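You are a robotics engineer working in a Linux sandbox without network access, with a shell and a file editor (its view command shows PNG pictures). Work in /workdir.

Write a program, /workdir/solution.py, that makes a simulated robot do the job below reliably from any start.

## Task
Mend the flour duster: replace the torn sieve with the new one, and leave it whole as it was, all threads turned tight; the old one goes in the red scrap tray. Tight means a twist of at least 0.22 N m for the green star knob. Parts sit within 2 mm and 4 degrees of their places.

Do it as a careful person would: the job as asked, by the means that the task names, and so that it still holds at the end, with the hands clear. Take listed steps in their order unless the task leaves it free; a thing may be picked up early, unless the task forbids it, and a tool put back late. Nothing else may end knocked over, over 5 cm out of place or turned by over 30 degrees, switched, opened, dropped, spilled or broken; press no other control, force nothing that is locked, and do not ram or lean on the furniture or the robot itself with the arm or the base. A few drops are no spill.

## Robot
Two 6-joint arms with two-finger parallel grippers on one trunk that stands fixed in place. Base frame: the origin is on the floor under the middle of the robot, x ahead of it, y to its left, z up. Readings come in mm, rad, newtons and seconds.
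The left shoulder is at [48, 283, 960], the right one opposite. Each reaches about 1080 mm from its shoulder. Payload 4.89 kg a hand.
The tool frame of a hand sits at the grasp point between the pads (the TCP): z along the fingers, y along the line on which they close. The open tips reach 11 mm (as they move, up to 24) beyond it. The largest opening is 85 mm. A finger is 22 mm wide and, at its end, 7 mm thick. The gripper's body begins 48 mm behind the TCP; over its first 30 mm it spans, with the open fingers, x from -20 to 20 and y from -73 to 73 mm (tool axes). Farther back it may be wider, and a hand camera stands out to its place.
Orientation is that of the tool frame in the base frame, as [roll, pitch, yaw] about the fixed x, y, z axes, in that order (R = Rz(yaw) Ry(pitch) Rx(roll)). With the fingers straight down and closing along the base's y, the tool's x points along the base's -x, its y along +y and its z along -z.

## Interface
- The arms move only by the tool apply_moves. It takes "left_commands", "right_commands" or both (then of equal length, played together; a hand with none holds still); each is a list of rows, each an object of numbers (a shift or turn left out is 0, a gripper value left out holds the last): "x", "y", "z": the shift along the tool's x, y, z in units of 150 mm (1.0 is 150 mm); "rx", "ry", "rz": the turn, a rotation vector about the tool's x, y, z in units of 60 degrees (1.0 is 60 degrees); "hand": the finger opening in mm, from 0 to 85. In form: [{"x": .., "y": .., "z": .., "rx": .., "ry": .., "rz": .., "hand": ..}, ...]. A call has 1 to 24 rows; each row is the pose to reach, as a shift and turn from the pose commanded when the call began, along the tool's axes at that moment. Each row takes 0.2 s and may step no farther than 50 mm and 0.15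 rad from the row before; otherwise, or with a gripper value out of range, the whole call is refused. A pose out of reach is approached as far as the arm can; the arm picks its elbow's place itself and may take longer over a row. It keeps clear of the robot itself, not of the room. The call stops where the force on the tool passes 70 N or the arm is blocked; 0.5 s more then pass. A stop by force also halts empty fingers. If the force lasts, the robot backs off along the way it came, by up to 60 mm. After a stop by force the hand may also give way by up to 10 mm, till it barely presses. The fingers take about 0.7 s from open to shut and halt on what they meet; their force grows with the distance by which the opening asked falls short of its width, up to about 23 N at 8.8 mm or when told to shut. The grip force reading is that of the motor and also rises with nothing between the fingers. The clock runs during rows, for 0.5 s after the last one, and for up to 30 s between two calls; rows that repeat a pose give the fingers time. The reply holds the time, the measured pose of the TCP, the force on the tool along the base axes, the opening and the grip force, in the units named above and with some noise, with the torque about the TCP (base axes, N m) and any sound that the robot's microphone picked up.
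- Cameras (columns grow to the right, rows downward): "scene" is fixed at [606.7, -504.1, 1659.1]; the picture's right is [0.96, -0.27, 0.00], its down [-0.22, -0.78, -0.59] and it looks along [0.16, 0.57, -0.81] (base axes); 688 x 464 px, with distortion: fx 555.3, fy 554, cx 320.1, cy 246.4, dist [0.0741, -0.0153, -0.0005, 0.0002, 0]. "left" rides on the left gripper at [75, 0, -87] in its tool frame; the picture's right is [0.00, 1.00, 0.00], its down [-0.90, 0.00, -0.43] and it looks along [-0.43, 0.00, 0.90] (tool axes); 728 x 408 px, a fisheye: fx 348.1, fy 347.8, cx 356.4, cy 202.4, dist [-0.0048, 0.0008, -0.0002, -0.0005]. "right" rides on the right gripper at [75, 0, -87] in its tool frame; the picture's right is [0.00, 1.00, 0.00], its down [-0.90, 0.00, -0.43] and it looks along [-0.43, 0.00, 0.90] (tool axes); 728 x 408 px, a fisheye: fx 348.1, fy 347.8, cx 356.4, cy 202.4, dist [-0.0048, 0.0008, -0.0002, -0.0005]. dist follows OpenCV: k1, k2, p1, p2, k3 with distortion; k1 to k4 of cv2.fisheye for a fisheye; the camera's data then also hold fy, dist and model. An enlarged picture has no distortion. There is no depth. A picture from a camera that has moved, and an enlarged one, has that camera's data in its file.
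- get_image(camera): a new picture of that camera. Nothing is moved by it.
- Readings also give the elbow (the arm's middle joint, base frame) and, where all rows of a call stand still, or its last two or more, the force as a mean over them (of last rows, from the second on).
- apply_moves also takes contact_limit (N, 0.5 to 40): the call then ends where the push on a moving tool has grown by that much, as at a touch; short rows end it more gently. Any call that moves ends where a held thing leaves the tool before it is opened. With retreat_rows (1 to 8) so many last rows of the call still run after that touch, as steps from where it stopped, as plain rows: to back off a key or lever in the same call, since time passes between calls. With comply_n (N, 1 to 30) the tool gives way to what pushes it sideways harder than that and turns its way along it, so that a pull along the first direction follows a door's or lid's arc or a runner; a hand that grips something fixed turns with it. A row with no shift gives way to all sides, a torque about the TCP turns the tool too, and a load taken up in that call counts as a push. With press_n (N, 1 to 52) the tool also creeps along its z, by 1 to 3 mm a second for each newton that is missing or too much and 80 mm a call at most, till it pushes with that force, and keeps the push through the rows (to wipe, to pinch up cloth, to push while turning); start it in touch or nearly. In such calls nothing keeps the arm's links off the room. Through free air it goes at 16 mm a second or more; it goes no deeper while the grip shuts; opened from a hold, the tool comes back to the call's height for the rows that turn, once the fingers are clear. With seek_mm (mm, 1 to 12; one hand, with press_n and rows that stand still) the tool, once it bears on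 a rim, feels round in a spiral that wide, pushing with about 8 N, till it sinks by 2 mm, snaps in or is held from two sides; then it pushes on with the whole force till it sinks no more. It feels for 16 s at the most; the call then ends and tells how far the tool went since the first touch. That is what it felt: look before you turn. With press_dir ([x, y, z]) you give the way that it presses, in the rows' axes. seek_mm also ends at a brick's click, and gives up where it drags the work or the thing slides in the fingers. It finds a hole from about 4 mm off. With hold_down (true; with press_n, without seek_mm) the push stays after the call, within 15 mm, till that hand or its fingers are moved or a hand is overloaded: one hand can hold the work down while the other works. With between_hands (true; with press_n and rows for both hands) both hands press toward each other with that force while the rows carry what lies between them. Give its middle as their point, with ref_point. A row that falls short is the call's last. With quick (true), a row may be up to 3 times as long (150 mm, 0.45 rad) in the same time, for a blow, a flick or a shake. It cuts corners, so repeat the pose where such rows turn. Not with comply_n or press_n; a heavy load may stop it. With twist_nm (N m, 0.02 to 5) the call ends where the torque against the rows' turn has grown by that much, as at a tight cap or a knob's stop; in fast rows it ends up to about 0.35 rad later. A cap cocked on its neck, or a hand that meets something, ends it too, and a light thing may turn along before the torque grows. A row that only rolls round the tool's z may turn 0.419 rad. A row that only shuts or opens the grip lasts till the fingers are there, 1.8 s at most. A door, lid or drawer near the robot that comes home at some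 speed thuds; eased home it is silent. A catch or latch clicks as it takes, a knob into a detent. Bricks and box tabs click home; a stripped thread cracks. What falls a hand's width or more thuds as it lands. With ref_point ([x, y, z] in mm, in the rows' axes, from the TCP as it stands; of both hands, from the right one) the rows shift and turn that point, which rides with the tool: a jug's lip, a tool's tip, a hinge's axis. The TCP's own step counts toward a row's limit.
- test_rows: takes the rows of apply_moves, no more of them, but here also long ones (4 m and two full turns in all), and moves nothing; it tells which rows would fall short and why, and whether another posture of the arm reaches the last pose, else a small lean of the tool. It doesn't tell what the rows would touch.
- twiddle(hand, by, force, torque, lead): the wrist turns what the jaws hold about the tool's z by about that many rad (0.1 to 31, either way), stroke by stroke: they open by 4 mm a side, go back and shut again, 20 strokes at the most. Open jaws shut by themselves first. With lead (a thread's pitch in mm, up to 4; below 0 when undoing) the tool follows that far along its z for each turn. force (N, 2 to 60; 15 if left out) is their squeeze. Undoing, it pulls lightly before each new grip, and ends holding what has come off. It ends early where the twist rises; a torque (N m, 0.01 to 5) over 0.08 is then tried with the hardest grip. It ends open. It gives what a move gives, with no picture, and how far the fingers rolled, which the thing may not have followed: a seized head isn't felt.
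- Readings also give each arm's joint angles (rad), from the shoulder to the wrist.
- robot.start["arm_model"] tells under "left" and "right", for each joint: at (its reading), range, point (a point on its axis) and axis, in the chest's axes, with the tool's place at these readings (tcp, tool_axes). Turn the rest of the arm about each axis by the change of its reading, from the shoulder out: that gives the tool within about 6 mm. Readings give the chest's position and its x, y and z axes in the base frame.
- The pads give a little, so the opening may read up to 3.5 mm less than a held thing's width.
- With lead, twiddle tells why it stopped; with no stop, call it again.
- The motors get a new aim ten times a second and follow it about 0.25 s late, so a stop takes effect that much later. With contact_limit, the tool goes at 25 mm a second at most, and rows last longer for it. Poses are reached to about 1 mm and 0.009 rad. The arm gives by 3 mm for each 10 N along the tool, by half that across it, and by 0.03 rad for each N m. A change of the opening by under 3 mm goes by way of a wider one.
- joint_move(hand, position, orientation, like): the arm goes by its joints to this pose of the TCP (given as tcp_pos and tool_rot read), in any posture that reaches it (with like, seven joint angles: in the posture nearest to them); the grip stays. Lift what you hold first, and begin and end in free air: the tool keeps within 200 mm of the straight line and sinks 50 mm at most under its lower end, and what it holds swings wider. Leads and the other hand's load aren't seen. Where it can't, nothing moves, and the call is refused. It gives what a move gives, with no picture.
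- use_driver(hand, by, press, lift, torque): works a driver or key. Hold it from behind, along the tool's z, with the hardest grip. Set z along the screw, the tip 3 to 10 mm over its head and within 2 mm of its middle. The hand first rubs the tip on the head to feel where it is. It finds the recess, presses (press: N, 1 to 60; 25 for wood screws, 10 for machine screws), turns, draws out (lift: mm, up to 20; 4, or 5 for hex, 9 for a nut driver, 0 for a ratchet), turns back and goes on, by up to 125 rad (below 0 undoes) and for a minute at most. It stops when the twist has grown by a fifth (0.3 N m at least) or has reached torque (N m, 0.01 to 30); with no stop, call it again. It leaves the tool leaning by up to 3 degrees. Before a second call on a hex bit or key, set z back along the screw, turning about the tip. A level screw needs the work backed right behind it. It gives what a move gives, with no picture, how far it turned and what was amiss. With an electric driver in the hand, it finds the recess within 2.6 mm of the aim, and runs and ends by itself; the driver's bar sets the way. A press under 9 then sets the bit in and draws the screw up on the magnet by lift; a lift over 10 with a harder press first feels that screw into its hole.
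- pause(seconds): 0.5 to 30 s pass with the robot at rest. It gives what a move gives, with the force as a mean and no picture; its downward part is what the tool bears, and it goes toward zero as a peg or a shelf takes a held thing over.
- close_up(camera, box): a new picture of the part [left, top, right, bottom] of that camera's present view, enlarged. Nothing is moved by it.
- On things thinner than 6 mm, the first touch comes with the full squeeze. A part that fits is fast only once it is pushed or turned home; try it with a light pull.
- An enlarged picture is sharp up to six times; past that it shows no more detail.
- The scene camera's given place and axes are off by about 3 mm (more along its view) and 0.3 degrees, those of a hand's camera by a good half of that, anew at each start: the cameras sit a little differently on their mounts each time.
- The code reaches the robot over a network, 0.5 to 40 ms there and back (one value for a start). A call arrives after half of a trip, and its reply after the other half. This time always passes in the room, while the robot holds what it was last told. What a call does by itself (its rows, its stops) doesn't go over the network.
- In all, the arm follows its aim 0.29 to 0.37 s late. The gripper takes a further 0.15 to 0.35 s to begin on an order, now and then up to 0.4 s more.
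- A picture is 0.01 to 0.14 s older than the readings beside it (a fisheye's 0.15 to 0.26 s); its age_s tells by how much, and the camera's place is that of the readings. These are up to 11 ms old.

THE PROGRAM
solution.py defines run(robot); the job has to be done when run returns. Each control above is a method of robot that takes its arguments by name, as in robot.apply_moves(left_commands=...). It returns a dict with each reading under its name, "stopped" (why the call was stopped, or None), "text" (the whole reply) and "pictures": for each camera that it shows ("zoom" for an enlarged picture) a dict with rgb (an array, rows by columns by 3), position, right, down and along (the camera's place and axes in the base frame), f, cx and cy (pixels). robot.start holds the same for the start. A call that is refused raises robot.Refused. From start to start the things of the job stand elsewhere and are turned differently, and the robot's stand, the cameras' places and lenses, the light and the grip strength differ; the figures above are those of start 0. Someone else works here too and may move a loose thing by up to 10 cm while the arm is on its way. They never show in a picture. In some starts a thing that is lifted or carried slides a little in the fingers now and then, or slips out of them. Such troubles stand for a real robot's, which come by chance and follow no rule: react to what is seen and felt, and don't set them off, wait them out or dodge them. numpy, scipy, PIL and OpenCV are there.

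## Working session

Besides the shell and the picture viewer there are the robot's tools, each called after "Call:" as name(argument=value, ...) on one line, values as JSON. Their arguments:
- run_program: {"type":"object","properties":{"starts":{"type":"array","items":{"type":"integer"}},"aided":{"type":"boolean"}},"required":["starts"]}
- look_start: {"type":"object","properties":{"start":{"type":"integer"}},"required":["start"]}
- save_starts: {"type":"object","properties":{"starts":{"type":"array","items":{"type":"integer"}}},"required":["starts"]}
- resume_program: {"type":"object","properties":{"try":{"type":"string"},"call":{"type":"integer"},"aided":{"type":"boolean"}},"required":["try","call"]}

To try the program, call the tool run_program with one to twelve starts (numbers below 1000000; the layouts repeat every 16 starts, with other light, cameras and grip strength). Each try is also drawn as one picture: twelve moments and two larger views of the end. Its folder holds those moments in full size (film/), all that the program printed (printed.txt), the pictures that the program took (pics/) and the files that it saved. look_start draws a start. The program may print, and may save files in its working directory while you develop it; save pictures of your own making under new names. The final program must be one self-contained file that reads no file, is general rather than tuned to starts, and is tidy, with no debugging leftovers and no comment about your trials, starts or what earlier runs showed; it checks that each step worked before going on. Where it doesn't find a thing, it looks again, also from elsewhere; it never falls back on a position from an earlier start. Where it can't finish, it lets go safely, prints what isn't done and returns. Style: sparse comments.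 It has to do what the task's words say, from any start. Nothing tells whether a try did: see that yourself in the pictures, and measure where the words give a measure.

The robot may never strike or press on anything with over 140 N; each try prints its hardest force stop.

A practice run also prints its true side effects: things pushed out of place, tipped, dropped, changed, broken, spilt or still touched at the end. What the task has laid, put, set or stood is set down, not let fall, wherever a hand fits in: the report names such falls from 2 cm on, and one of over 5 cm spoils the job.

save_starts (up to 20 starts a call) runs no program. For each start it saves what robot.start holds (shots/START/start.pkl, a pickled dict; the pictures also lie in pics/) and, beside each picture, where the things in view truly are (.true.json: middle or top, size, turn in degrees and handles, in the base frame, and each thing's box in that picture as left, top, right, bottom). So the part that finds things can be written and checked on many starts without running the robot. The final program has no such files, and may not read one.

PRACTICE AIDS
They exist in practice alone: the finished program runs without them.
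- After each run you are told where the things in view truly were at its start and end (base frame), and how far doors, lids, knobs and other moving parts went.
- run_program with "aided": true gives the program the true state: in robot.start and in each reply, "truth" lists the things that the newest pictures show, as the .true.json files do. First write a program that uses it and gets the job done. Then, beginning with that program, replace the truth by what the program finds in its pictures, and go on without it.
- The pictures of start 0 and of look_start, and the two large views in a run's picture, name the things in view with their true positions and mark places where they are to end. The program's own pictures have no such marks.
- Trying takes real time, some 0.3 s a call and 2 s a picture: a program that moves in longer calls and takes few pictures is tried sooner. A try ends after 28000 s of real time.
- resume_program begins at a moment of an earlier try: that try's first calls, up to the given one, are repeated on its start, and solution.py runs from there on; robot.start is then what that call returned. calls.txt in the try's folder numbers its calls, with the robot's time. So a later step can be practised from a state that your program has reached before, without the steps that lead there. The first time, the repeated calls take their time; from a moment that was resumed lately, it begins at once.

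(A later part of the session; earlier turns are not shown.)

```bash
cd /workdir && sed -n 1,420p dev/core.py
```

```text
"""Mends the flour duster: strips it, scraps the torn sieve and builds it up with the new one.

Lengths are in mm and angles in rad. A part's place is the middle of its underside, its "foot".
"""
from collections import namedtuple
from operator import itemgetter

import cv2
import numpy as np
from scipy.ndimage import gaussian_filter1d
from scipy.optimize import least_squares, minimize
from scipy.spatial.transform import Rotation

UP = np.array([0.0, 0.0, 1.0])

# seat: foot above the mat when built in; grip: TCP above the foot; width: where it is gripped;
# rings: round edges as (radius, height); marks: bands as (colour, inner, outer radius, height),
# the first of them in the colour of the hub.
Part = namedtuple('Part', 'name seat grip width radius rings marks')
SIEVE_RINGS = ((11, 18), (5.3, 18), (55, 12), (48.5, 12))
KNOB = Part('knob', 126, 26, 41, 21, ((7.8, 27.7),),
            (('green', 10, 17, 27), ('bare', 30, 40, 15)))
COVER = Part('cover', 100, 33, 34, 61, ((17, 26), (5.3, 26), (61, 8.2)),
             (('dark', 7, 15, 26), ('pale', 42, 58, 8), ('bare', 65, 71, 8)))
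ROTOR = Part('rotor', 71, 46, 22, 47, ((11, 31), (5.3, 31)),
             (('dark', 5, 10, 31), ('bare', 24, 42, 20), ('bare', 50, 56, 20)))
TORN = Part('torn sieve', 68, 30, 22, 55, SIEVE_RINGS,
            (('slate', 49, 54, 12), ('tan', 18, 42, 3), ('not bare', 6, 10, 18)))
NEW = Part('new sieve', 68, 30, 22, 55, SIEVE_RINGS,
           (('blue', 49, 54, 12), ('not blue', 18, 42, 3), ('blue', 6, 10, 18)))

# First and last hue, least and most saturation.
COLOURS = {'green': (45, 92, 40, 255), 'blue': (98, 125, 90, 255), 'slate': (92, 125, 20, 105),
           'pale': (0, 179, 0, 75), 'red': (-12, 6, 70, 255), 'tan': (7, 40, 18, 255),
           'bare': (10, 36, 62, 255), 'greenish': (35, 92, 40, 255)}

POST_TOP = 142
POST_RINGS = ((3.05, POST_TOP), (59.5, 106), (56.8, 106))
BODY_RADIUS = 105
MAT_THICKNESS = 10
TRAY_SIZE, TRAY_HEIGHT, TRAY_FLOOR = (186, 140), 25, 3
TRAY_PLAY = (42, 20)  # of a sieve that lies on the tray's floor
STAR = 19.7  # the middle of the knob's star above its foot
HUB_MIDDLE = 7  # below the hub's top
UPSIDE_DOWN = -0.85  # the z of a part's axis
STROKE = 12 * np.pi / 7  # six of the knob's seven lobes
PITCH = 1.25
FEED = PITCH * STROKE / (2 * np.pi)
SNUG, TIGHT = 0.13, 0.45  # N m
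CLEARANCE = 28  # of a carried part over the post
PARKING = {KNOB: (-60, 160, 0), COVER: (70, 200, 0), ROTOR: (-70, 260, 0)}  # from the duster
ATTEMPTS = 9

# The arm: from the TCP to the wrist, the wrist's link and offset, and the usable length of the rest.
HAND, LINK, OFFSET, REACH = 242, 100, 133, 804
FINGERTIPS = 21  # beyond the TCP
MOST_LEAN = 0.62

Fit = namedtuple('Fit', 'foot axis support')


class Mishap(Exception):
    """A step went wrong; another attempt may mend it."""


def norm(vector):
    return np.linalg.norm(vector, axis=-1)


def turn(rotvec):
    return Rotation.from_rotvec(rotvec).as_matrix()


def rotvec(matrix):
    return Rotation.from_matrix(matrix).as_rotvec()


def orient(yaw=0.0, tilt=0.0):
    """Fingers down, leaning by tilt toward the direction yaw."""
    return Rotation.from_euler('ZY', [yaw, -tilt]).as_matrix() @ np.diag([-1.0, 1.0, -1.0])


def heading(vector):
    return np.arctan2(vector[1], vector[0])


def wrapped(angle, period=2 * np.pi):
    return (angle + period / 2) % period - period / 2


def upright(axis):
    """The least rotation that brings UP onto axis."""
    return Rotation.align_vectors([axis], [UP])[0].as_matrix()


def spokes(axis, count):
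    angles = np.arange(count) * 2 * np.pi / count
    return np.column_stack([np.cos(angles), np.sin(angles), 0 * angles]) @ upright(axis).T


def raised(rings, height):
    return tuple((radius, level + height) for radius, level in rings)


class View:
    """A hand camera's picture, with the pose of the hand that took it."""

    def __init__(self, picture, arm):
        self.rgb = np.asarray(picture['rgb'], np.uint8)
        self.tone = np.sqrt(self.rgb.astype(np.float32) + 10)
        self.focal = np.array([picture['f'], picture.get('fy', picture['f'])])
        self.middle = np.array([picture['cx'], picture['cy']])
        self.dist = picture['dist'] if picture.get('model') == 'fisheye' else None
        axes = np.column_stack([picture['right'], picture['down'], picture['along']])
        self.given = np.array(picture['position'], float), turn(rotvec(axes))
        self.tcp, self.tool, self.opening = arm.pos, arm.rot, arm.opening
        self.screens, self.blurred = [], {}
        self.correct(arm.camera_fix)

    def correct(self, fix):
        position, axes = self.given
        self.pos, self.rot = position + axes @ fix[:3], axes @ turn(fix[3:] / 1000)

    def project(self, points):
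        local = (points - self.pos) @ self.rot
        if self.dist is None:
            return local[..., :2] / np.maximum(local[..., 2:], 1e-3) * self.focal + self.middle
        radius = np.maximum(norm(local[..., :2]), 1e-9)
        angle = np.arctan2(radius, local[..., 2])
        angle = angle * (1 + sum(k * angle ** (2 * i + 2) for i, k in enumerate(self.dist)))
        return local[..., :2] * (angle / radius)[..., None] * self.focal + self.middle

    def ray(self, pixel):
        flat = (np.asarray(pixel) - self.middle) / self.focal
        off = max(norm(flat), 1e-9)
        angle = np.arctan(off) if self.dist is None else off
        return self.rot @ np.append(flat / off * np.sin(angle), np.cos(angle))

    def sample(self, image, points, outside=np.nan):
        pixels = self.project(points).astype(np.float32)
        return cv2.remap(image, pixels[..., 0], pixels[..., 1], cv2.INTER_LINEAR,
                         borderValue=(outside,) * 3)

    def visible(self, points):
        """Whether points are in the picture and not behind the fingers or a screening disc."""
        pixels = self.project(points)
        seen = ((pixels > 2) & (pixels < np.array(self.rgb.shape[1::-1]) - 3)).all(-1)
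        eye, sight = (self.pos - self.tcp) @ self.tool, (points - self.pos) @ self.tool
        wide = (self.opening / 85) ** 3
        tip = 26 - 11 * wide
        for face, first in ((20, 28), (13, 0), (0, 0), (-13, 0)):
            share = (face - eye[0]) / np.minimum(sight[..., 0], -1e-6)
            aside = np.abs(eye[1] + share * sight[..., 1]) - self.opening / 2
            back = tip - eye[2] - share * sight[..., 2]
            outside = 13 + 0.45 * back + 3 * np.maximum(back - 46 + 22 * wide, 0)
            finger = (back > first) & (aside > -0.5 - 3 * wide) & (aside < outside)
            seen &= ~((share < 1) & (finger | (back > tip + 46)))
        for centre, radius in self.screens:
            share = (centre[2] - self.pos[2]) / (points[..., 2] - self.pos[2])
            crossing = self.pos + share[..., None] * (points - self.pos)
            seen &= ~((share < 1) & (norm(crossing - centre) < radius))
        return seen

    def colour(self, name):
        if name.startswith('not '):
            return 1 - self.colour(name[4:])
        hue, saturation, value = np.moveaxis(cv2.cvtColor(self.rgb, cv2.COLOR_RGB2HSV).astype(int), -1, 0)
        light = np.percentile(value, 75)
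        mask = (value < 0.62 * light) & (saturation * value < 42 * light)
        if name != 'dark':
            first, last, dull, vivid = COLOURS[name]
            mask = (((hue - first) % 180 <= last - first) & (saturation >= dull)
                    & (saturation <= vivid) & ~(mask & (name in ('bare', 'pale'))))
        return mask.astype(np.float32)

    def edges(self, centre, axis, radius, window):
        """Rays (camera axes) to the sharpest edge on each spoke of a ring; also the spokes seen."""
        out = spokes(axis, 72)
        out = out[self.visible(centre + radius * out)]
        if not len(out):
            return np.zeros((0, 3)), 0
        step = norm(centre - self.pos) / self.focal[0] / 2
        count = int(window / step) + 7
        radii = radius + step * np.arange(-count, count + 1)
        tones = self.sample(self.tone, centre + out[:, None] * radii[:, None])
        slope = np.nan_to_num(norm(gaussian_filter1d(tones, 2.5, axis=1, order=1)))[:, 5:-5]
        peak = np.clip(slope.argmax(1), 1, slope.shape[1] - 2)
        before, at, after = (slope[np.arange(len(out)), peak + i] for i in (-1, 0, 1))
        good = (at > 0.04) & (at >= before) & (at >= after)
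        shift = 0.5 * (before - after) / np.minimum(before - 2 * at + after, -1e-9)
        points = centre + out * (radii[peak + 5] + step * shift)[:, None]
        return (points[good] - self.pos) @ self.rot, len(out)

    def misses(self, rays, centre, axis, radius):
        rays = rays @ self.rot.T
        points = self.pos + rays * ((centre - self.pos) @ axis / (rays @ axis))[:, None]
        return norm(points - centre) - radius

    def contrast(self, rings, feet, axis, gap=0.9, count=36):
        """For each of the feet, how strongly the rings show there."""
        middle, score = feet.mean(0), np.zeros(len(feet))
        blur = round(0.44 * gap * self.focal[0] / norm(middle + axis * rings[0][1] - self.pos), 1)
        if blur not in self.blurred:
            self.blurred[blur] = cv2.GaussianBlur(self.tone, (0, 0), max(blur, 0.1))
        for radius, height in rings:
            out = spokes(axis, count)
            out = out[self.visible(middle + axis * height + radius * out)]
            if len(out):
                inner, outer = (self.sample(self.blurred[blur], feet[:, None] + axis * height + out * reach)
                                for reach in (radius - gap, radius + gap))
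                score += np.minimum(np.nan_to_num(norm(outer - inner)), 2.0).sum(1)
        return score

    def search(self, rings, foot, axis, span, depth):
        """The foot near the given one at which the rings show the most contrast."""
        sight = foot + axis * rings[0][1] - self.pos
        steps = np.arange(-span, span + 0.1, 1.0)
        shifts = np.stack(np.meshgrid(steps, steps, [0.0]), -1).reshape(-1, 3) @ upright(axis).T
        feet = np.concatenate([foot + shifts + sight / abs(sight @ axis) * far
                               for far in np.arange(-depth, depth + 0.1, 3.0)])
        return feet[self.contrast(rings, feet, axis).argmax()]

    def fit(self, rings, foot, axis=UP, span=6, depth=0, lean=False):
        """Fits rings on a common axis: sideways, in height if depth is given, in tilt if lean."""
        foot = self.search(rings, foot, axis, span, depth)
        free = 5 if lean else 3 if depth else 2
        for window in (4.0, 2.5, 1.5, 0.9) if lean else (1.5, 0.9):
            edges = [self.edges(foot + axis * height, axis, radius, window)[0]
                     for radius, height in rings]
            frame = upright(axis)

            def pose(change):
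                change = np.pad(change, (0, 5 - free))
                tilted = turn(frame[:, :2] @ change[3:] / 50) @ axis
                return foot + frame @ change[:3] + (axis - tilted) * rings[0][1], tilted

            def misses(change):
                place, tilted = pose(change)
                return np.concatenate([0.05 * change] + [
                    self.misses(rays, place + tilted * height, tilted, radius)
                    for rays, (radius, height) in zip(edges, rings)])

            foot, axis = pose(least_squares(misses, np.zeros(free), loss='cauchy',
                                            f_scale=window / 5).x)
        hits = spokes_seen = 0
        for radius, height in rings:
            rays, count = self.edges(foot + axis * height, axis, radius, 1.3)
            hits += np.sum(np.abs(self.misses(rays, foot + axis * height, axis, radius)) < 0.5)
            spokes_seen += count
        return Fit(foot, axis, hits / max(spokes_seen, 24 * len(rings)))

    def measure(self, part, foot, axis=UP, span=6):
        """Fits a part that should be near foot, in height and tilt too if need be."""
        fit = self.fit(part.rings, foot, axis, span)
        if fit.support < 0.65:
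            free = self.fit(part.rings, foot, axis, span + 4, depth=9, lean=part.radius > 50)
            if free.support > fit.support + 0.15:
                return free
        return fit

    def rotor_angle(self, foot):
        """The direction of one of the rotor's three arms, from the edges of their top faces."""
        out = spokes(UP, 360)
        points = foot + 20.5 * UP + out[:, None] * np.arange(18.0, 44.0)[:, None]
        aside = np.cross(UP, out)[:, None]
        strips = [self.sample(self.tone, points + gap * aside) for gap in (-4.5, -2.2, 2.2, 4.5)]
        left, inner, right = np.minimum(np.nan_to_num(norm(np.diff(strips, axis=0))), 2.0)
        score = ((left + right - 2 * inner) * self.visible(points)).mean(1).reshape(3, -1).sum(0)
        return np.radians(gaussian_filter1d(score, 1.5, mode='wrap').argmax())

    def knob_sight(self):
        """The ray to the largest green patch, and how far off a knob of that size would be."""
        mask = cv2.morphologyEx(self.colour('green').astype(np.uint8), cv2.MORPH_OPEN, np.ones((3, 3)))
        outlines = cv2.findContours(mask, cv2.RETR_EXTERNAL, cv2.CHAIN_APPROX_NONE)[0]
        if outlines:
            pixel, radius = cv2.minEnclosingCircle(max(outlines, key=cv2.contourArea))
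            distance = KNOB.radius * self.focal[0] / radius
            if 100 < distance < 750:
                return self.ray(pixel), distance
        raise Mishap('no green knob in view')


def triangulate_knob(first, second):
    (one, distance), (other, _) = first.knob_sight(), second.knob_sight()
    rays = np.column_stack([one, -other])
    lengths = np.linalg.lstsq(rays, second.pos - first.pos, rcond=None)[0]
    if norm(rays @ lengths + first.pos - second.pos) > 10 or abs(lengths[0] / distance - 1) > 0.3:
        raise Mishap('the two views of the knob disagree')
    return first.pos + one * lengths[0]


def leanings(*slants):
    """UP and, for each slant, axes that lean by so much all round."""
    return [UP] + [np.cos(slant) * UP + np.sin(slant) * out for slant in slants for out in spokes(UP, 10)]


def refine(cost, point, axis, rounds):
    """The least cost near this point and axis, with the point and the axis that give it."""
    pose = np.append(point, 18 * axis)
    result = minimize(lambda pose: cost(pose[:3], pose[3:] / norm(pose[3:])), pose, method='Nelder-Mead',
                      options={'initial_simplex': pose + 2 * np.eye(7, 6, -1), 'maxfev': rounds})
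    return result.fun, result.x[:3], result.x[3:] / norm(result.x[3:])


def knob_pose(views):
    """The star's middle and the axis at which a drawing of the knob best covers the green."""
    scale = 110 / views[0].rgb.shape[1]
    greens = [cv2.resize(view.colour('greenish'), None, fx=scale, fy=scale, interpolation=cv2.INTER_AREA)
              for view in views]

    def mismatch(middle, axis):
        out, total = spokes(axis, 16), 0.0
        for view, green in zip(views, greens):
            drawing = np.zeros(green.shape, np.uint8)
            metal = (7.8, [7.8], 0) if (view.pos - middle) @ axis > 0 else (5, [-STAR], 0)
            for radius, levels, shade in ((10, [-STAR, 0], 1), (19.4, [-7.7, 7.7], 1), metal):
                points = np.concatenate([middle + level * axis + radius * out for level in levels])
                corners = (16 * (scale * view.project(points) - 0.5)).astype(np.int32)
                cv2.fillConvexPoly(drawing, cv2.convexHull(corners), shade, shift=4)
            total += np.abs(drawing - green).sum() / green.sum()
        return total / len(views)

    middle = triangulate_knob(*views)
    guesses = [refine(mismatch, middle, axis, 70) for axis in [-UP, *leanings(0.8, 1.57)]]
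    guesses = [refine(mismatch, *guess[1:], 300) for guess in sorted(guesses, key=itemgetter(0))[:4]]
    cost, middle, axis = min(guesses, key=itemgetter(0))
    dbg('knob pose', middle, axis, cost)
    if cost > 0.35:
        raise Mishap('the knob is partly hidden')
    return middle, axis


def hub_pose(views, part, near, span, base):
    """Fits the hub of a part that lies askew within span of near; the fit's foot is the hub's middle."""
    rings = raised(part.rings[:2], HUB_MIDDLE - part.rings[0][1])
    steps = np.arange(-span, span, 2.0)
    grid = np.stack(np.meshgrid(near[0] + steps, near[1] + steps, base[2] + np.arange(6, 170, 2.0)), -1)
    grid = grid.reshape(len(steps) ** 2, -1, 3)
    likeness = norm(grid[..., :2] - base[:2]) > 9
    likeness |= grid[..., 2] > base[2] + part.seat + part.rings[0][1]
    for view in views:
        blur = 0.4 * rings[0][0] * view.focal[0] / norm(view.pos - near)
        mask = cv2.GaussianBlur(view.colour(part.marks[0][0]), (0, 0), blur)
        likeness = likeness * (0.1 + view.sample(mask, grid, 0.0))
    middles = grid.reshape(-1, 3)[np.argsort(-likeness, axis=None)[:16000]]

    def facing(middle, axis):
        return [view for view in views if (view.pos - middle) @ axis > 0.15 * norm(view.pos - middle)]

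    def dullness(middle, axis):
        return -sum(view.contrast(rings, middle[None], axis)[0] for view in facing(middle, axis))

    guesses = []
    for axis in leanings(0.4, 0.8, 1.2):
        score = sum((view.contrast(rings, middles, axis, 1.6, 12) for view in facing(middles[0], axis)),
                    np.zeros(len(middles)))
        guesses.append(refine(dullness, middles[score.argmax()], axis, 120))
    _, middle, axis = min(guesses, key=itemgetter(0))
    support = sorted([0, 0] + [view.fit(rings, middle, axis, 0).support for view in facing(middle, axis)])
    dbg('hub pose', middle - base, axis, _, np.array(support))
    return Fit(middle, axis, np.mean(support[-2:]))


def box_round(mask, bridge=1):
    """The least rectangle round the mask's largest patch, as a mask and as corners (row, column)."""
    mask = cv2.morphologyEx(mask.astype(np.uint8), cv2.MORPH_OPEN, np.ones((3, 3)))
    mask = cv2.morphologyEx(mask, cv2.MORPH_CLOSE, np.ones((bridge, bridge)))
    outlines = cv2.findContours(mask, cv2.RETR_EXTERNAL, cv2.CHAIN_APPROX_NONE)[0]
    if not outlines:
        raise Mishap('the picture does not show the work')
    largest = max(outlines, key=lambda points: cv2.contourArea(cv2.convexHull(points)))
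    corners = cv2.boxPoints(cv2.minAreaRect(largest))
    return cv2.fillConvexPoly(0 * mask, corners.round().astype(np.int32), 1) > 0, corners[:, ::-1]


class Table:
    """A survey picture, laid out as a plan of the table round the duster."""
    CELL = 2.0

    def __init__(self, view, base):
        self.view, self.base = view, base
        view.screens = [(base + height * UP, radius) for height, radius in
                        ((20, 92), (45, 72), (65, 62), (85, 62), (108, 64), (130, 20), (152, 24))]
        xs, ys = np.arange(-340, 300, self.CELL), np.arange(-580, 480, self.CELL)
        self.grid = base + np.stack(np.meshgrid(xs, ys, [0.0], indexing='ij'), -1)[:, :, 0]
        self.seen = {}
        self.taken = np.zeros(self.grid.shape[:2], bool)
        hue = cv2.cvtColor(view.sample(view.rgb, self.grid, 0), cv2.COLOR_RGB2HSV)[..., 0].astype(int)
        bare = self.plan('bare') > 0.5
        hues = hue[bare & (norm(self.grid - base) < 190)]
        if not hues.size:
            raise Mishap('the mat is not in view')
        self.mat = box_round(bare & (np.abs(hue - np.percentile(hues, 60)) <= 3))[0]

    def visible(self, height):
        if height not in self.seen:
            self.seen[height] = self.view.visible(self.grid + height * UP).astype(np.float32)
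        return self.seen[height]

    def plan(self, colour, height=0):
        mask = self.view.colour(colour)
        return self.view.sample(mask, self.grid + height * UP, 0.0) * self.visible(height)

    def depth_in(self, region):
        padded = np.pad(region.astype(np.uint8), 1)
        return cv2.distanceTransform(padded, cv2.DIST_L2, 5)[1:-1, 1:-1] * self.CELL

    def share(self, colour, inner, outer, height):
        """For each cell, the share of the visible band round it that has this colour."""
        steps = np.arange(-(outer // self.CELL), outer // self.CELL + 1) * self.CELL
        radius = np.hypot(*np.meshgrid(steps, steps))
        band = ((radius >= inner) & (radius <= outer)).astype(np.float32)
        return (cv2.filter2D(self.plan(colour, height), -1, band)
                / np.maximum(cv2.filter2D(self.visible(height), -1, band), 0.7 * band.sum()))

    def find(self, part):
        score = np.prod([self.share(*mark) for mark in part.marks], axis=0)
        score *= np.where(self.mat, 1.0, 0.75 * cv2.dilate(self.mat.astype(np.uint8), np.ones((111, 111))))
        score *= norm(self.grid - self.base) > BODY_RADIUS
        cell = np.unravel_index(score.argmax(), score.shape)
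```

```bash
cd /workdir && sed -n 420,840p dev/core.py
```

```text
        cell = np.unravel_index(score.argmax(), score.shape)
        dbg('find', part.name, self.grid[cell], score[cell])
        if score[cell] < 0.4:
            return None
        foot, sight = self.grid[cell], self.grid[cell] - self.view.pos
        return foot if self.mat[cell] else foot - MAT_THICKNESS * sight / sight[2]

    def tray(self):
        """The middle of the tray's floor and the direction of its long side."""
        bottom, top = (box_round(self.plan('red', height) > 0.5, 15)[0] for height in (0, TRAY_HEIGHT))
        corners = box_round(bottom & top)[1] * self.CELL + self.grid[0, 0, :2]
        sides = np.array(sorted(np.diff(corners[:3], axis=0), key=norm, reverse=True))
        dbg('tray', corners.mean(0), norm(sides))
        if np.abs(norm(sides) - TRAY_SIZE).max() > 12:
            raise Mishap('the tray is not wholly in view')
        return (np.append(corners.mean(0), self.base[2] + TRAY_FLOOR),
                np.append(sides[0] / norm(sides[0]), 0.0))

    def free_spot(self, part, wish, arms, room):
        """The place on the mat nearest to wish with room for the part and the hand."""
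        clear = cv2.medianBlur((self.plan('bare') > 0.5).astype(np.uint8), 3)
        allowed = ((self.depth_in(clear) > room)
                   & (self.depth_in(self.mat) > room - 14)
                   & (norm(self.grid - self.base) > max(BODY_RADIUS + part.radius + 12, 160))
                   & (norm(self.grid - self.base - [75, 0, 0]) > 125) & ~self.taken)
        for arm in arms:
            allowed &= arm.reaches(self.grid + 110 * UP)
        if not allowed.any():
            raise Mishap(f'no free place for the {part.name}')
        spots = self.grid[allowed]
        return spots[norm(spots - wish).argmin()]


class Arm:
    """One arm with its camera. It keeps the commanded pose (aim), to which rows are relative."""

    def __init__(self, robot, name):
        self.robot, self.name = robot, name
        self.side = 1 if name == 'left' else -1
        self.read(robot.start)
        self.aim = self.pos, self.rot
        self.shoulder = np.array(robot.start['chest position']) + [60, 420 * self.side, 0]
        self.camera_fix = np.zeros(6)
        self.first_view = View(robot.start['pictures'][name], self)
        self.held = None

    def read(self, reply):
        self.pos = np.array(reply[f'{self.name}_tcp_pos'], float)
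        self.rot = Rotation.from_euler('xyz', reply[f'{self.name}_tool_rot']).as_matrix()
        self.force = np.array(reply.get(f'{self.name}_mean force') or reply[f'{self.name}_wrist_force'])
        self.torque = np.array(reply[f'{self.name}_wrist_torque'])
        self.opening = reply[f'{self.name}_opening']
        self.wrist = reply[f'{self.name}_joint angles'][-1]

    def reaches(self, points, fingers=-UP):
        """Whether the TCP gets to points with the fingers in this direction."""
        wrist = points - HAND * fingers - self.shoulder
        out = np.sqrt(np.maximum(norm(wrist[..., :2]) ** 2 - OFFSET ** 2, 0))
        pan = np.arctan2(wrist[..., 1], wrist[..., 0]) + self.side * np.arctan2(OFFSET, out)
        tilt = np.arctan2(fingers[0] * np.cos(pan) + fingers[1] * np.sin(pan), -fingers[2])
        return np.hypot(out - LINK * np.cos(tilt), wrist[..., 2] - LINK * np.sin(tilt)) < REACH

    def outward(self, point):
        offset = (point - self.shoulder) * [1, 1, 0]
        return offset / norm(offset)

    def leaning(self, point, tilt):
        """The tool's orientation at point with the fingers leaning outward by tilt."""
        return orient(heading(self.outward(point)), tilt)

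    def within_reach(self, point, rot=None):
        """The point, drawn toward the shoulder as far as need be."""
        while not self.reaches(point, (self.aim[1] if rot is None else rot)[:, 2]):
            point = point - 5 * self.outward(point)
        return point

    def play(self, poses, hand=None, **options):
        """Runs through the poses; returns why it stopped short, or None."""
        for first in range(0, len(poses), 24):
            (origin, axes), rows = self.aim, []
            for pos, rot in poses[first:first + 24]:
                values = np.append(axes.T @ (pos - origin) / 150, rotvec(axes.T @ rot) / (np.pi / 3))
                rows.append(dict(zip(('x', 'y', 'z', 'rx', 'ry', 'rz'), values.round(7).tolist())))
                if hand is not None:
                    rows[-1]['hand'] = hand
            reply = self.robot.apply_moves(**{f'{self.name}_commands': rows}, **options)
            self.read(reply)
            self.aim = pos, rot
            stop = reply['stopped'] or ('out of reach' if 'out of reach' in reply['text'] else None)
            if stop and 'contact_limit' in options:
                self.aim = np.append(pos[:2], self.pos[2]), rot
            elif stop or 'press_n' in options:
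                self.aim = self.pos, self.rot
            self.check_hold()
            if stop:
                return stop
        return None

    def line(self, pos, rot, step, step_angle=0.14, ease=True):
        origin, axes = self.aim
        swing = rotvec(axes.T @ rot)
        count = int(max(1, np.ceil(norm(pos - origin) / step), np.ceil(norm(swing) / step_angle)))
        shares = np.arange(1, count + 1) / count
        if ease and count > 1:
            shares = np.append(shares - 0.5 / count, 1.0)
        return [(origin + share * (pos - origin), axes @ turn(share * swing)) for share in shares]

    def move(self, pos, rot=None, hand=None):
        rot = self.aim[1] if rot is None else rot
        stop = self.play(self.line(np.asarray(pos, float), rot, 30 if self.held else 45), hand)
        if stop:
            raise Mishap(f'the {self.name} arm stopped: {stop}')

    def hover(self, point, yaw, hand=None):
        """Brings the upright hand as near to point and yaw as the arm and the wrist allow."""
        radial = heading(self.outward(point))
        swing = np.clip(wrapped(yaw - radial), -2.75, 2.75)
        if swing * self.wrist < 0:
            self.roll(self.wrist)
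        rot = orient(radial + swing)
        self.move(self.within_reach(point, rot), rot, hand)

    def servo(self, pos, rot=None, tolerance=0.4):
        """Moves, then works off the error that the joints' friction leaves."""
        rot = self.aim[1] if rot is None else rot
        if norm(pos - self.aim[0]) > 1e-6 or norm(rotvec(rot @ self.aim[1].T)) > 1e-6:
            self.move(pos, rot)
        for _ in range(4):
            error, swing = pos - self.pos, rotvec(rot @ self.rot.T)
            if norm(error * [1, 1, 0.5]) < tolerance and norm(swing) < tolerance / 70:
                break
            self.aim = pos - 0.8 * error, turn(-0.8 * swing) @ rot
            self.move(pos, rot)

    def feel(self, height, limit=4, step=3):
        """Goes straight down or up to this height; returns whether it met something first."""
        pos, rot = self.aim
        stop = self.play(self.line(np.append(pos[:2], height), rot, step, ease=False), contact_limit=limit)
        if stop and 'force' not in stop:
            raise Mishap(f'the {self.name} arm stopped: {stop}')
        return bool(stop)

    def roll(self, angle, height=None, step=0.41, **options):
        """Turns about the tool's z, clockwise from above; returns why it stopped short, or None."""
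        pos, rot = self.aim
        shift = 0.0 if height is None else pos[2] - height
        count = int(max(1, np.ceil(abs(angle) / step)))
        return self.play([(pos + rot[:, 2] * shift * share, rot @ turn(UP * angle * share))
                          for share in np.arange(1, count + 1) / count], **options)

    def draw_tight(self, torque):
        """Turns what is gripped clockwise and lets go; returns whether the twist was reached."""
        reply = self.robot.twiddle(hand=self.name, by=1.5, force=25, torque=torque, lead=PITCH)
        self.read(reply)
        self.aim = self.pos, self.rot
        dbg('tight', reply['stopped'], self.wrist, self.opening)
        return 'rose to the torque' in (reply['stopped'] or '')

    def fingers(self, opening):
        self.play([self.aim], hand=opening)

    def rest(self):
        """Waits till the arm has stopped creeping, since pictures lag behind the readings."""
        for _ in range(3):
            pos, rot = self.pos, self.rot
            self.read(self.robot.pause(seconds=0.5))
            if norm(self.pos - pos) < 0.6 and norm(rotvec(rot.T @ self.rot)) < 0.0035:
                break

    def view(self):
        self.rest()
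        return View(self.robot.get_image(camera=self.name)['pictures'][self.name], self)

    def close_up(self, point, radius):
        self.rest()
        first = self.first_view
        pixel = first.project(first.tcp + first.tool @ self.rot.T @ (point - self.pos))
        eye = self.pos + self.rot @ first.tool.T @ (first.pos - first.tcp)
        half = radius / norm(point - eye) * first.focal[0]
        size = first.rgb.shape[1::-1]
        low, high = np.clip([pixel - half, pixel + half], 0, size).astype(int)
        if min(high - low) < 16:
            raise Mishap('the place to look at is out of view')
        reply = self.robot.close_up(camera=self.name, box=[*low.tolist(), *high.tolist()])
        return View(reply['pictures']['zoom'], self)

    def holds(self):
        return self.held is not None and abs(self.opening - self.held.part.width) < 5

    def check_hold(self):
        if self.held and not self.holds():
            raise Mishap(f'the {self.held.part.name} has slipped out of the fingers')

    def rise(self, height):
        if self.aim[0][2] < height - 1:
            self.move(np.append(self.aim[0][:2], height))


class Held:
    """A part in the fingers, with its foot and axis in the tool frame."""

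    def __init__(self, part, arm, fit):
        self.part, self.arm = part, arm
        self.foot, self.axis = arm.rot.T @ (fit.foot - arm.pos), arm.rot.T @ fit.axis

    def place(self):
        return self.arm.pos + self.arm.rot @ self.foot

    def pose(self, foot, yaw):
        """The tool pose that stands the part upright at foot."""
        rot = orient(yaw)
        rot = upright(rot @ self.axis).T @ rot
        return foot - rot @ self.foot, rot


class Job:
    def __init__(self, robot):
        self.left, self.right = Arm(robot, 'left'), Arm(robot, 'right')
        self.active = self.right
        self.refused = robot.Refused
        self.base = None  # the post's axis, at the level of the mat
        self.table = None
        self.outlook = 0
        self.handled = self.lost_at = None
        self.rotor_angle = None
        self.scrapped = False

    # Looking

    def use(self, arm):
        """Makes way for this arm by drawing the other one back."""
        if arm is not self.active:
            self.withdraw(self.active)
            self.active = arm
        return arm

    def withdraw(self, arm):
        self.clear(arm)
        arm.move(arm.shoulder + [370, 0, 170], orient())

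    def clear(self, arm):
        if self.base is not None and arm.aim[0][2] < self.base[2] + POST_TOP + 49:
            arm.move(arm.within_reach(np.append(arm.aim[0][:2], self.base[2] + POST_TOP + 50)))
        if abs(arm.wrist) > 2.4:
            arm.roll(arm.wrist)

    def wide_view(self, across, ahead=660):
        arm = self.use(self.left)
        self.clear(arm)
        forward, aside = ((0, 0), (40, -170), (40, 150), (-80, 0))[self.outlook % 4]
        pos = np.array([ahead + forward, max(across + aside, 0), arm.shoulder[2] + 170])
        rot = orient(0, 0.2)
        arm.move(arm.within_reach(pos, rot), rot, hand=85)
        return arm.view()

    def survey(self):
        self.table = Table(self.wide_view(self.base[1] - 20, max(660, self.base[0] - 190)), self.base)
        return self.table

    def spot_knob(self, across):
        """Roughly where the knob is, from two views of the whole table."""
        arm, first = self.left, self.wide_view(across)
        rough = first.pos + np.multiply(*first.knob_sight())
        aside = 110 if rough[1] > arm.pos[1] else -110
        arm.move([min(rough[0] - 90, 740), arm.pos[1] + aside, arm.pos[2]], orient(0, 0.15))
        return triangulate_knob(first, arm.view())

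    def find_duster(self):
        self.calibrate(self.spot_knob(170) - (KNOB.seat + 22) * UP)
        return True

    def calibrate(self, base):
        """Finds the duster's axis and the left camera's own error from views all round."""
        arm, views = self.left, []
        rings = raised(KNOB.rings, KNOB.seat) + raised(COVER.rings[2:], COVER.seat)
        dbg('rough', base)
        for yaw, tilt, distance in ((0, 0, 110), (2.0, -0.3, 110), (0.9, 0.35, 80),
                                    (-0.9, -0.2, 80), (-2.1, -0.1, 110), (0, 0, 80)):
            rot = orient(yaw, tilt)
            pos = base + 120 * UP - rot @ [15, 0, distance + 10]
            if not arm.reaches(pos, rot[:, 2]):
                continue
            arm.move(pos, rot)
            view = arm.close_up(base + 115 * UP, 80)
            fit = view.fit(rings, base, span=12, depth=12)
            dbg('cal', fit)
            if fit.support < 0.5:
                raise Mishap('the duster is not where its knob seemed to be')
            views.append((view, [view.edges(fit.foot + height * UP, UP, radius, 0.9)[0]
                                 for radius, height in rings]))
            base = fit.foot

        def misses(guess):
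            parts = [guess[3:] / [4, 4, 4, 8, 8, 8]]
            for view, edges in views:
                view.correct(guess[3:])
                parts += [view.misses(rays, guess[:3] + height * UP, UP, radius)
                          for rays, (radius, height) in zip(edges, rings)]
            return np.concatenate(parts)

        result = least_squares(misses, np.append(base, np.zeros(6)), loss='soft_l1', f_scale=0.2)
        dbg('calibrated', result.x, np.median(np.abs(result.fun)))
        if len(views) < 4 or np.median(np.abs(result.fun)) > 0.5:
            raise Mishap('the views of the duster disagree')
        self.base, arm.camera_fix = result.x[:3], result.x[3:]

    def sight_duster(self, view, top, places=((0, 0),), span=6):
        """Where the view shows the duster's axis, if top should be uppermost; None if it doesn't."""
        guises = [POST_RINGS]
        if top is KNOB:
            guises = [raised(COVER.rings[2:], COVER.seat)]
        elif top is COVER:
            guises.append(POST_RINGS[:1] + raised(COVER.rings[::2], COVER.seat))
        held = self.active.held
        view.screens = [(held.place() + 10 * UP, held.part.radius + 4)] if held else []
        depth = 3 if self.active is self.right else 0  # only the left camera is calibrated
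        fit = max((view.fit(rings, self.base + [x, y, 0], UP, span, depth)
                   for rings in guises for x, y in places), key=lambda fit: fit.support)
        dbg('sight', top and top.name, fit.foot - self.base, fit.support)
        return fit.foot if fit.support > 0.55 else None

    def sight_from(self, offset, rot, top, hand=None):
        """Looks at the duster from this offset, searching for it if it has been shifted."""
        arm = self.left
        for _ in range(2):
            arm.move(self.base + offset, rot, hand)
            view = arm.close_up(self.base + 105 * UP, 78)
            base = self.sight_duster(view, top)
            if base is not None:
                return view, base if norm(base - self.base) > (2 if arm.held else 0) else self.base
            arm.move(self.base + [-110 if arm.held else -70, 130 if arm.held else 0, 310], orient(0, 0.15))
            places = [(x, y) for x in range(-90, 91, 60) for y in range(-90, 91, 60)]
            base = self.sight_duster(arm.close_up(self.base + 110 * UP, 190), top, places, 30)
            if base is None:
                break
            self.base = base
        raise Mishap('the duster is not to be seen')

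    def inspect(self, top):
        """Looks into the duster from above; returns the view and whether top is on its seat."""
        self.clear(self.use(self.left))
        view, self.base = self.sight_from((POST_TOP + 58) * UP, orient(), top, hand=70)
        seat = self.base + top.seat * UP
        fit = view.fit(top.rings[:1] + top.rings[3:], seat, span=3)
        dbg('inspect', top.name, fit.foot - seat, fit.support)
        return view, bool(fit.support > 0.4 and norm(fit.foot - seat) < 1.8)

    def gauge(self, arm):
        """Measures the held part anew; returns how far it has slid in the fingers."""
        held = arm.held
        part, foot, axis = held.part, held.place(), arm.rot @ held.axis
        view = arm.close_up(foot + (part.rings[0][1] - 6) * axis, max(part.radius, 35) + 12)
        arm.check_hold()
        foot, axis = held.place(), arm.rot @ held.axis
        fit = view.fit(part.rings, foot, axis, span=4)
        dbg('gauge', part.name, arm.rot.T @ (fit.foot - foot), fit.support)
        if fit.support < (0.7 if part.radius > 50 else 0.55) or norm(fit.foot - foot) > 0.8:
            fit = max((view.fit(part.rings, foot - sunk * UP, axis, 8, depth=3, lean=part.radius > 50)
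                       for sunk in range(-6, 28, 6)), key=lambda fit: fit.support)
            dbg('gauge again', arm.rot.T @ (fit.foot - foot), arm.rot.T @ fit.axis - held.axis, fit.support)
        if fit.support < 0.55:
            return np.inf
        arm.held = Held(part, arm, fit)
        return norm(fit.foot - foot)

    # Handling

    def grip_pose(self, part, foot, yaw, tilt):
        rot = orient(yaw, tilt)
        return foot + (part.grip - 18 + 8 * np.sin(tilt)) * UP - 18 * rot[:, 2], rot

    def grasp(self, arm, part, foot, yaw, tilt):
        """From above the part: comes down on it, shuts and measures how it lies in the fingers."""
        pos, rot = self.grip_pose(part, foot, yaw, tilt)
        arm.servo(pos + 22 * UP, rot, tolerance=1.0)
        if arm.feel(pos[2], step=4):
            raise Mishap(f'the fingers met something above the {part.name}')
        arm.servo(pos, tolerance=0.6)
        arm.fingers(0)
        dbg('grasp', part.name, arm.opening, arm.force)
        if abs(arm.opening - part.width) > 3:
            raise Mishap(f'the fingers missed the {part.name}')
        fit = Fit(foot, UP, 1.0)
        if norm(foot[:2] - self.base[:2]) > 5:
            view = arm.close_up(foot + part.rings[0][1] * UP, max(part.radius, 35) + 8)
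            fit = view.measure(part, foot, span=5)
            dbg('in hand', fit.foot - foot, fit.axis, fit.support)
        if fit.support < 0.4:
            raise Mishap(f'the {part.name} does not lie well in the fingers')
        arm.held, self.handled = Held(part, arm, fit), part

    def pick_up(self, arm, part, foot, tilt):
        """Picks a part up from the table; returns the view from above it and its exact place."""
        self.use(arm)
        yaw = heading(foot - arm.shoulder) if tilt else 0.0
        if norm(foot - self.base) < 158:
            yaw = np.clip(heading(self.base - foot), -2.3, 2.3)
        pos, rot = self.grip_pose(part, foot, yaw, tilt)
        arm.move(self.gate(arm, pos, self.base[2] + POST_TOP + 70, rot), rot, hand=part.width + 22)
        arm.move(pos + 62 * UP)
        view = arm.close_up(foot + 15 * UP, part.radius + 28)
        fit = view.measure(part, foot, span=14)
        dbg('hover', part.name, fit.foot, fit.foot - foot, fit.support)
        if fit.support < 0.55:
            raise Mishap(f'the {part.name} is not where it was')
        self.grasp(arm, part, fit.foot, yaw, tilt)
        return view, fit.foot

    def gate(self, arm, pos, height, rot=None):
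        """A point at this height, clear of the duster, from which pos is reached in a line."""
        away = (pos - self.base) * [1, 1, 0]
        return arm.within_reach(np.append((self.base + away * min(1, 185 / norm(away)))[:2], height), rot)

    def lift_clear(self, arm):
        """Raises the held part above the post, gently while it is on it."""
        height = self.base[2] + POST_TOP + CLEARANCE + arm.pos[2] - arm.held.place()[2]
        if norm((arm.held.place() - self.base)[:2]) < 15:
            for _ in range(3):
                if not arm.feel(height, limit=12, step=5):
                    return height
                dbg('lift stop', arm.pos, arm.force)
```

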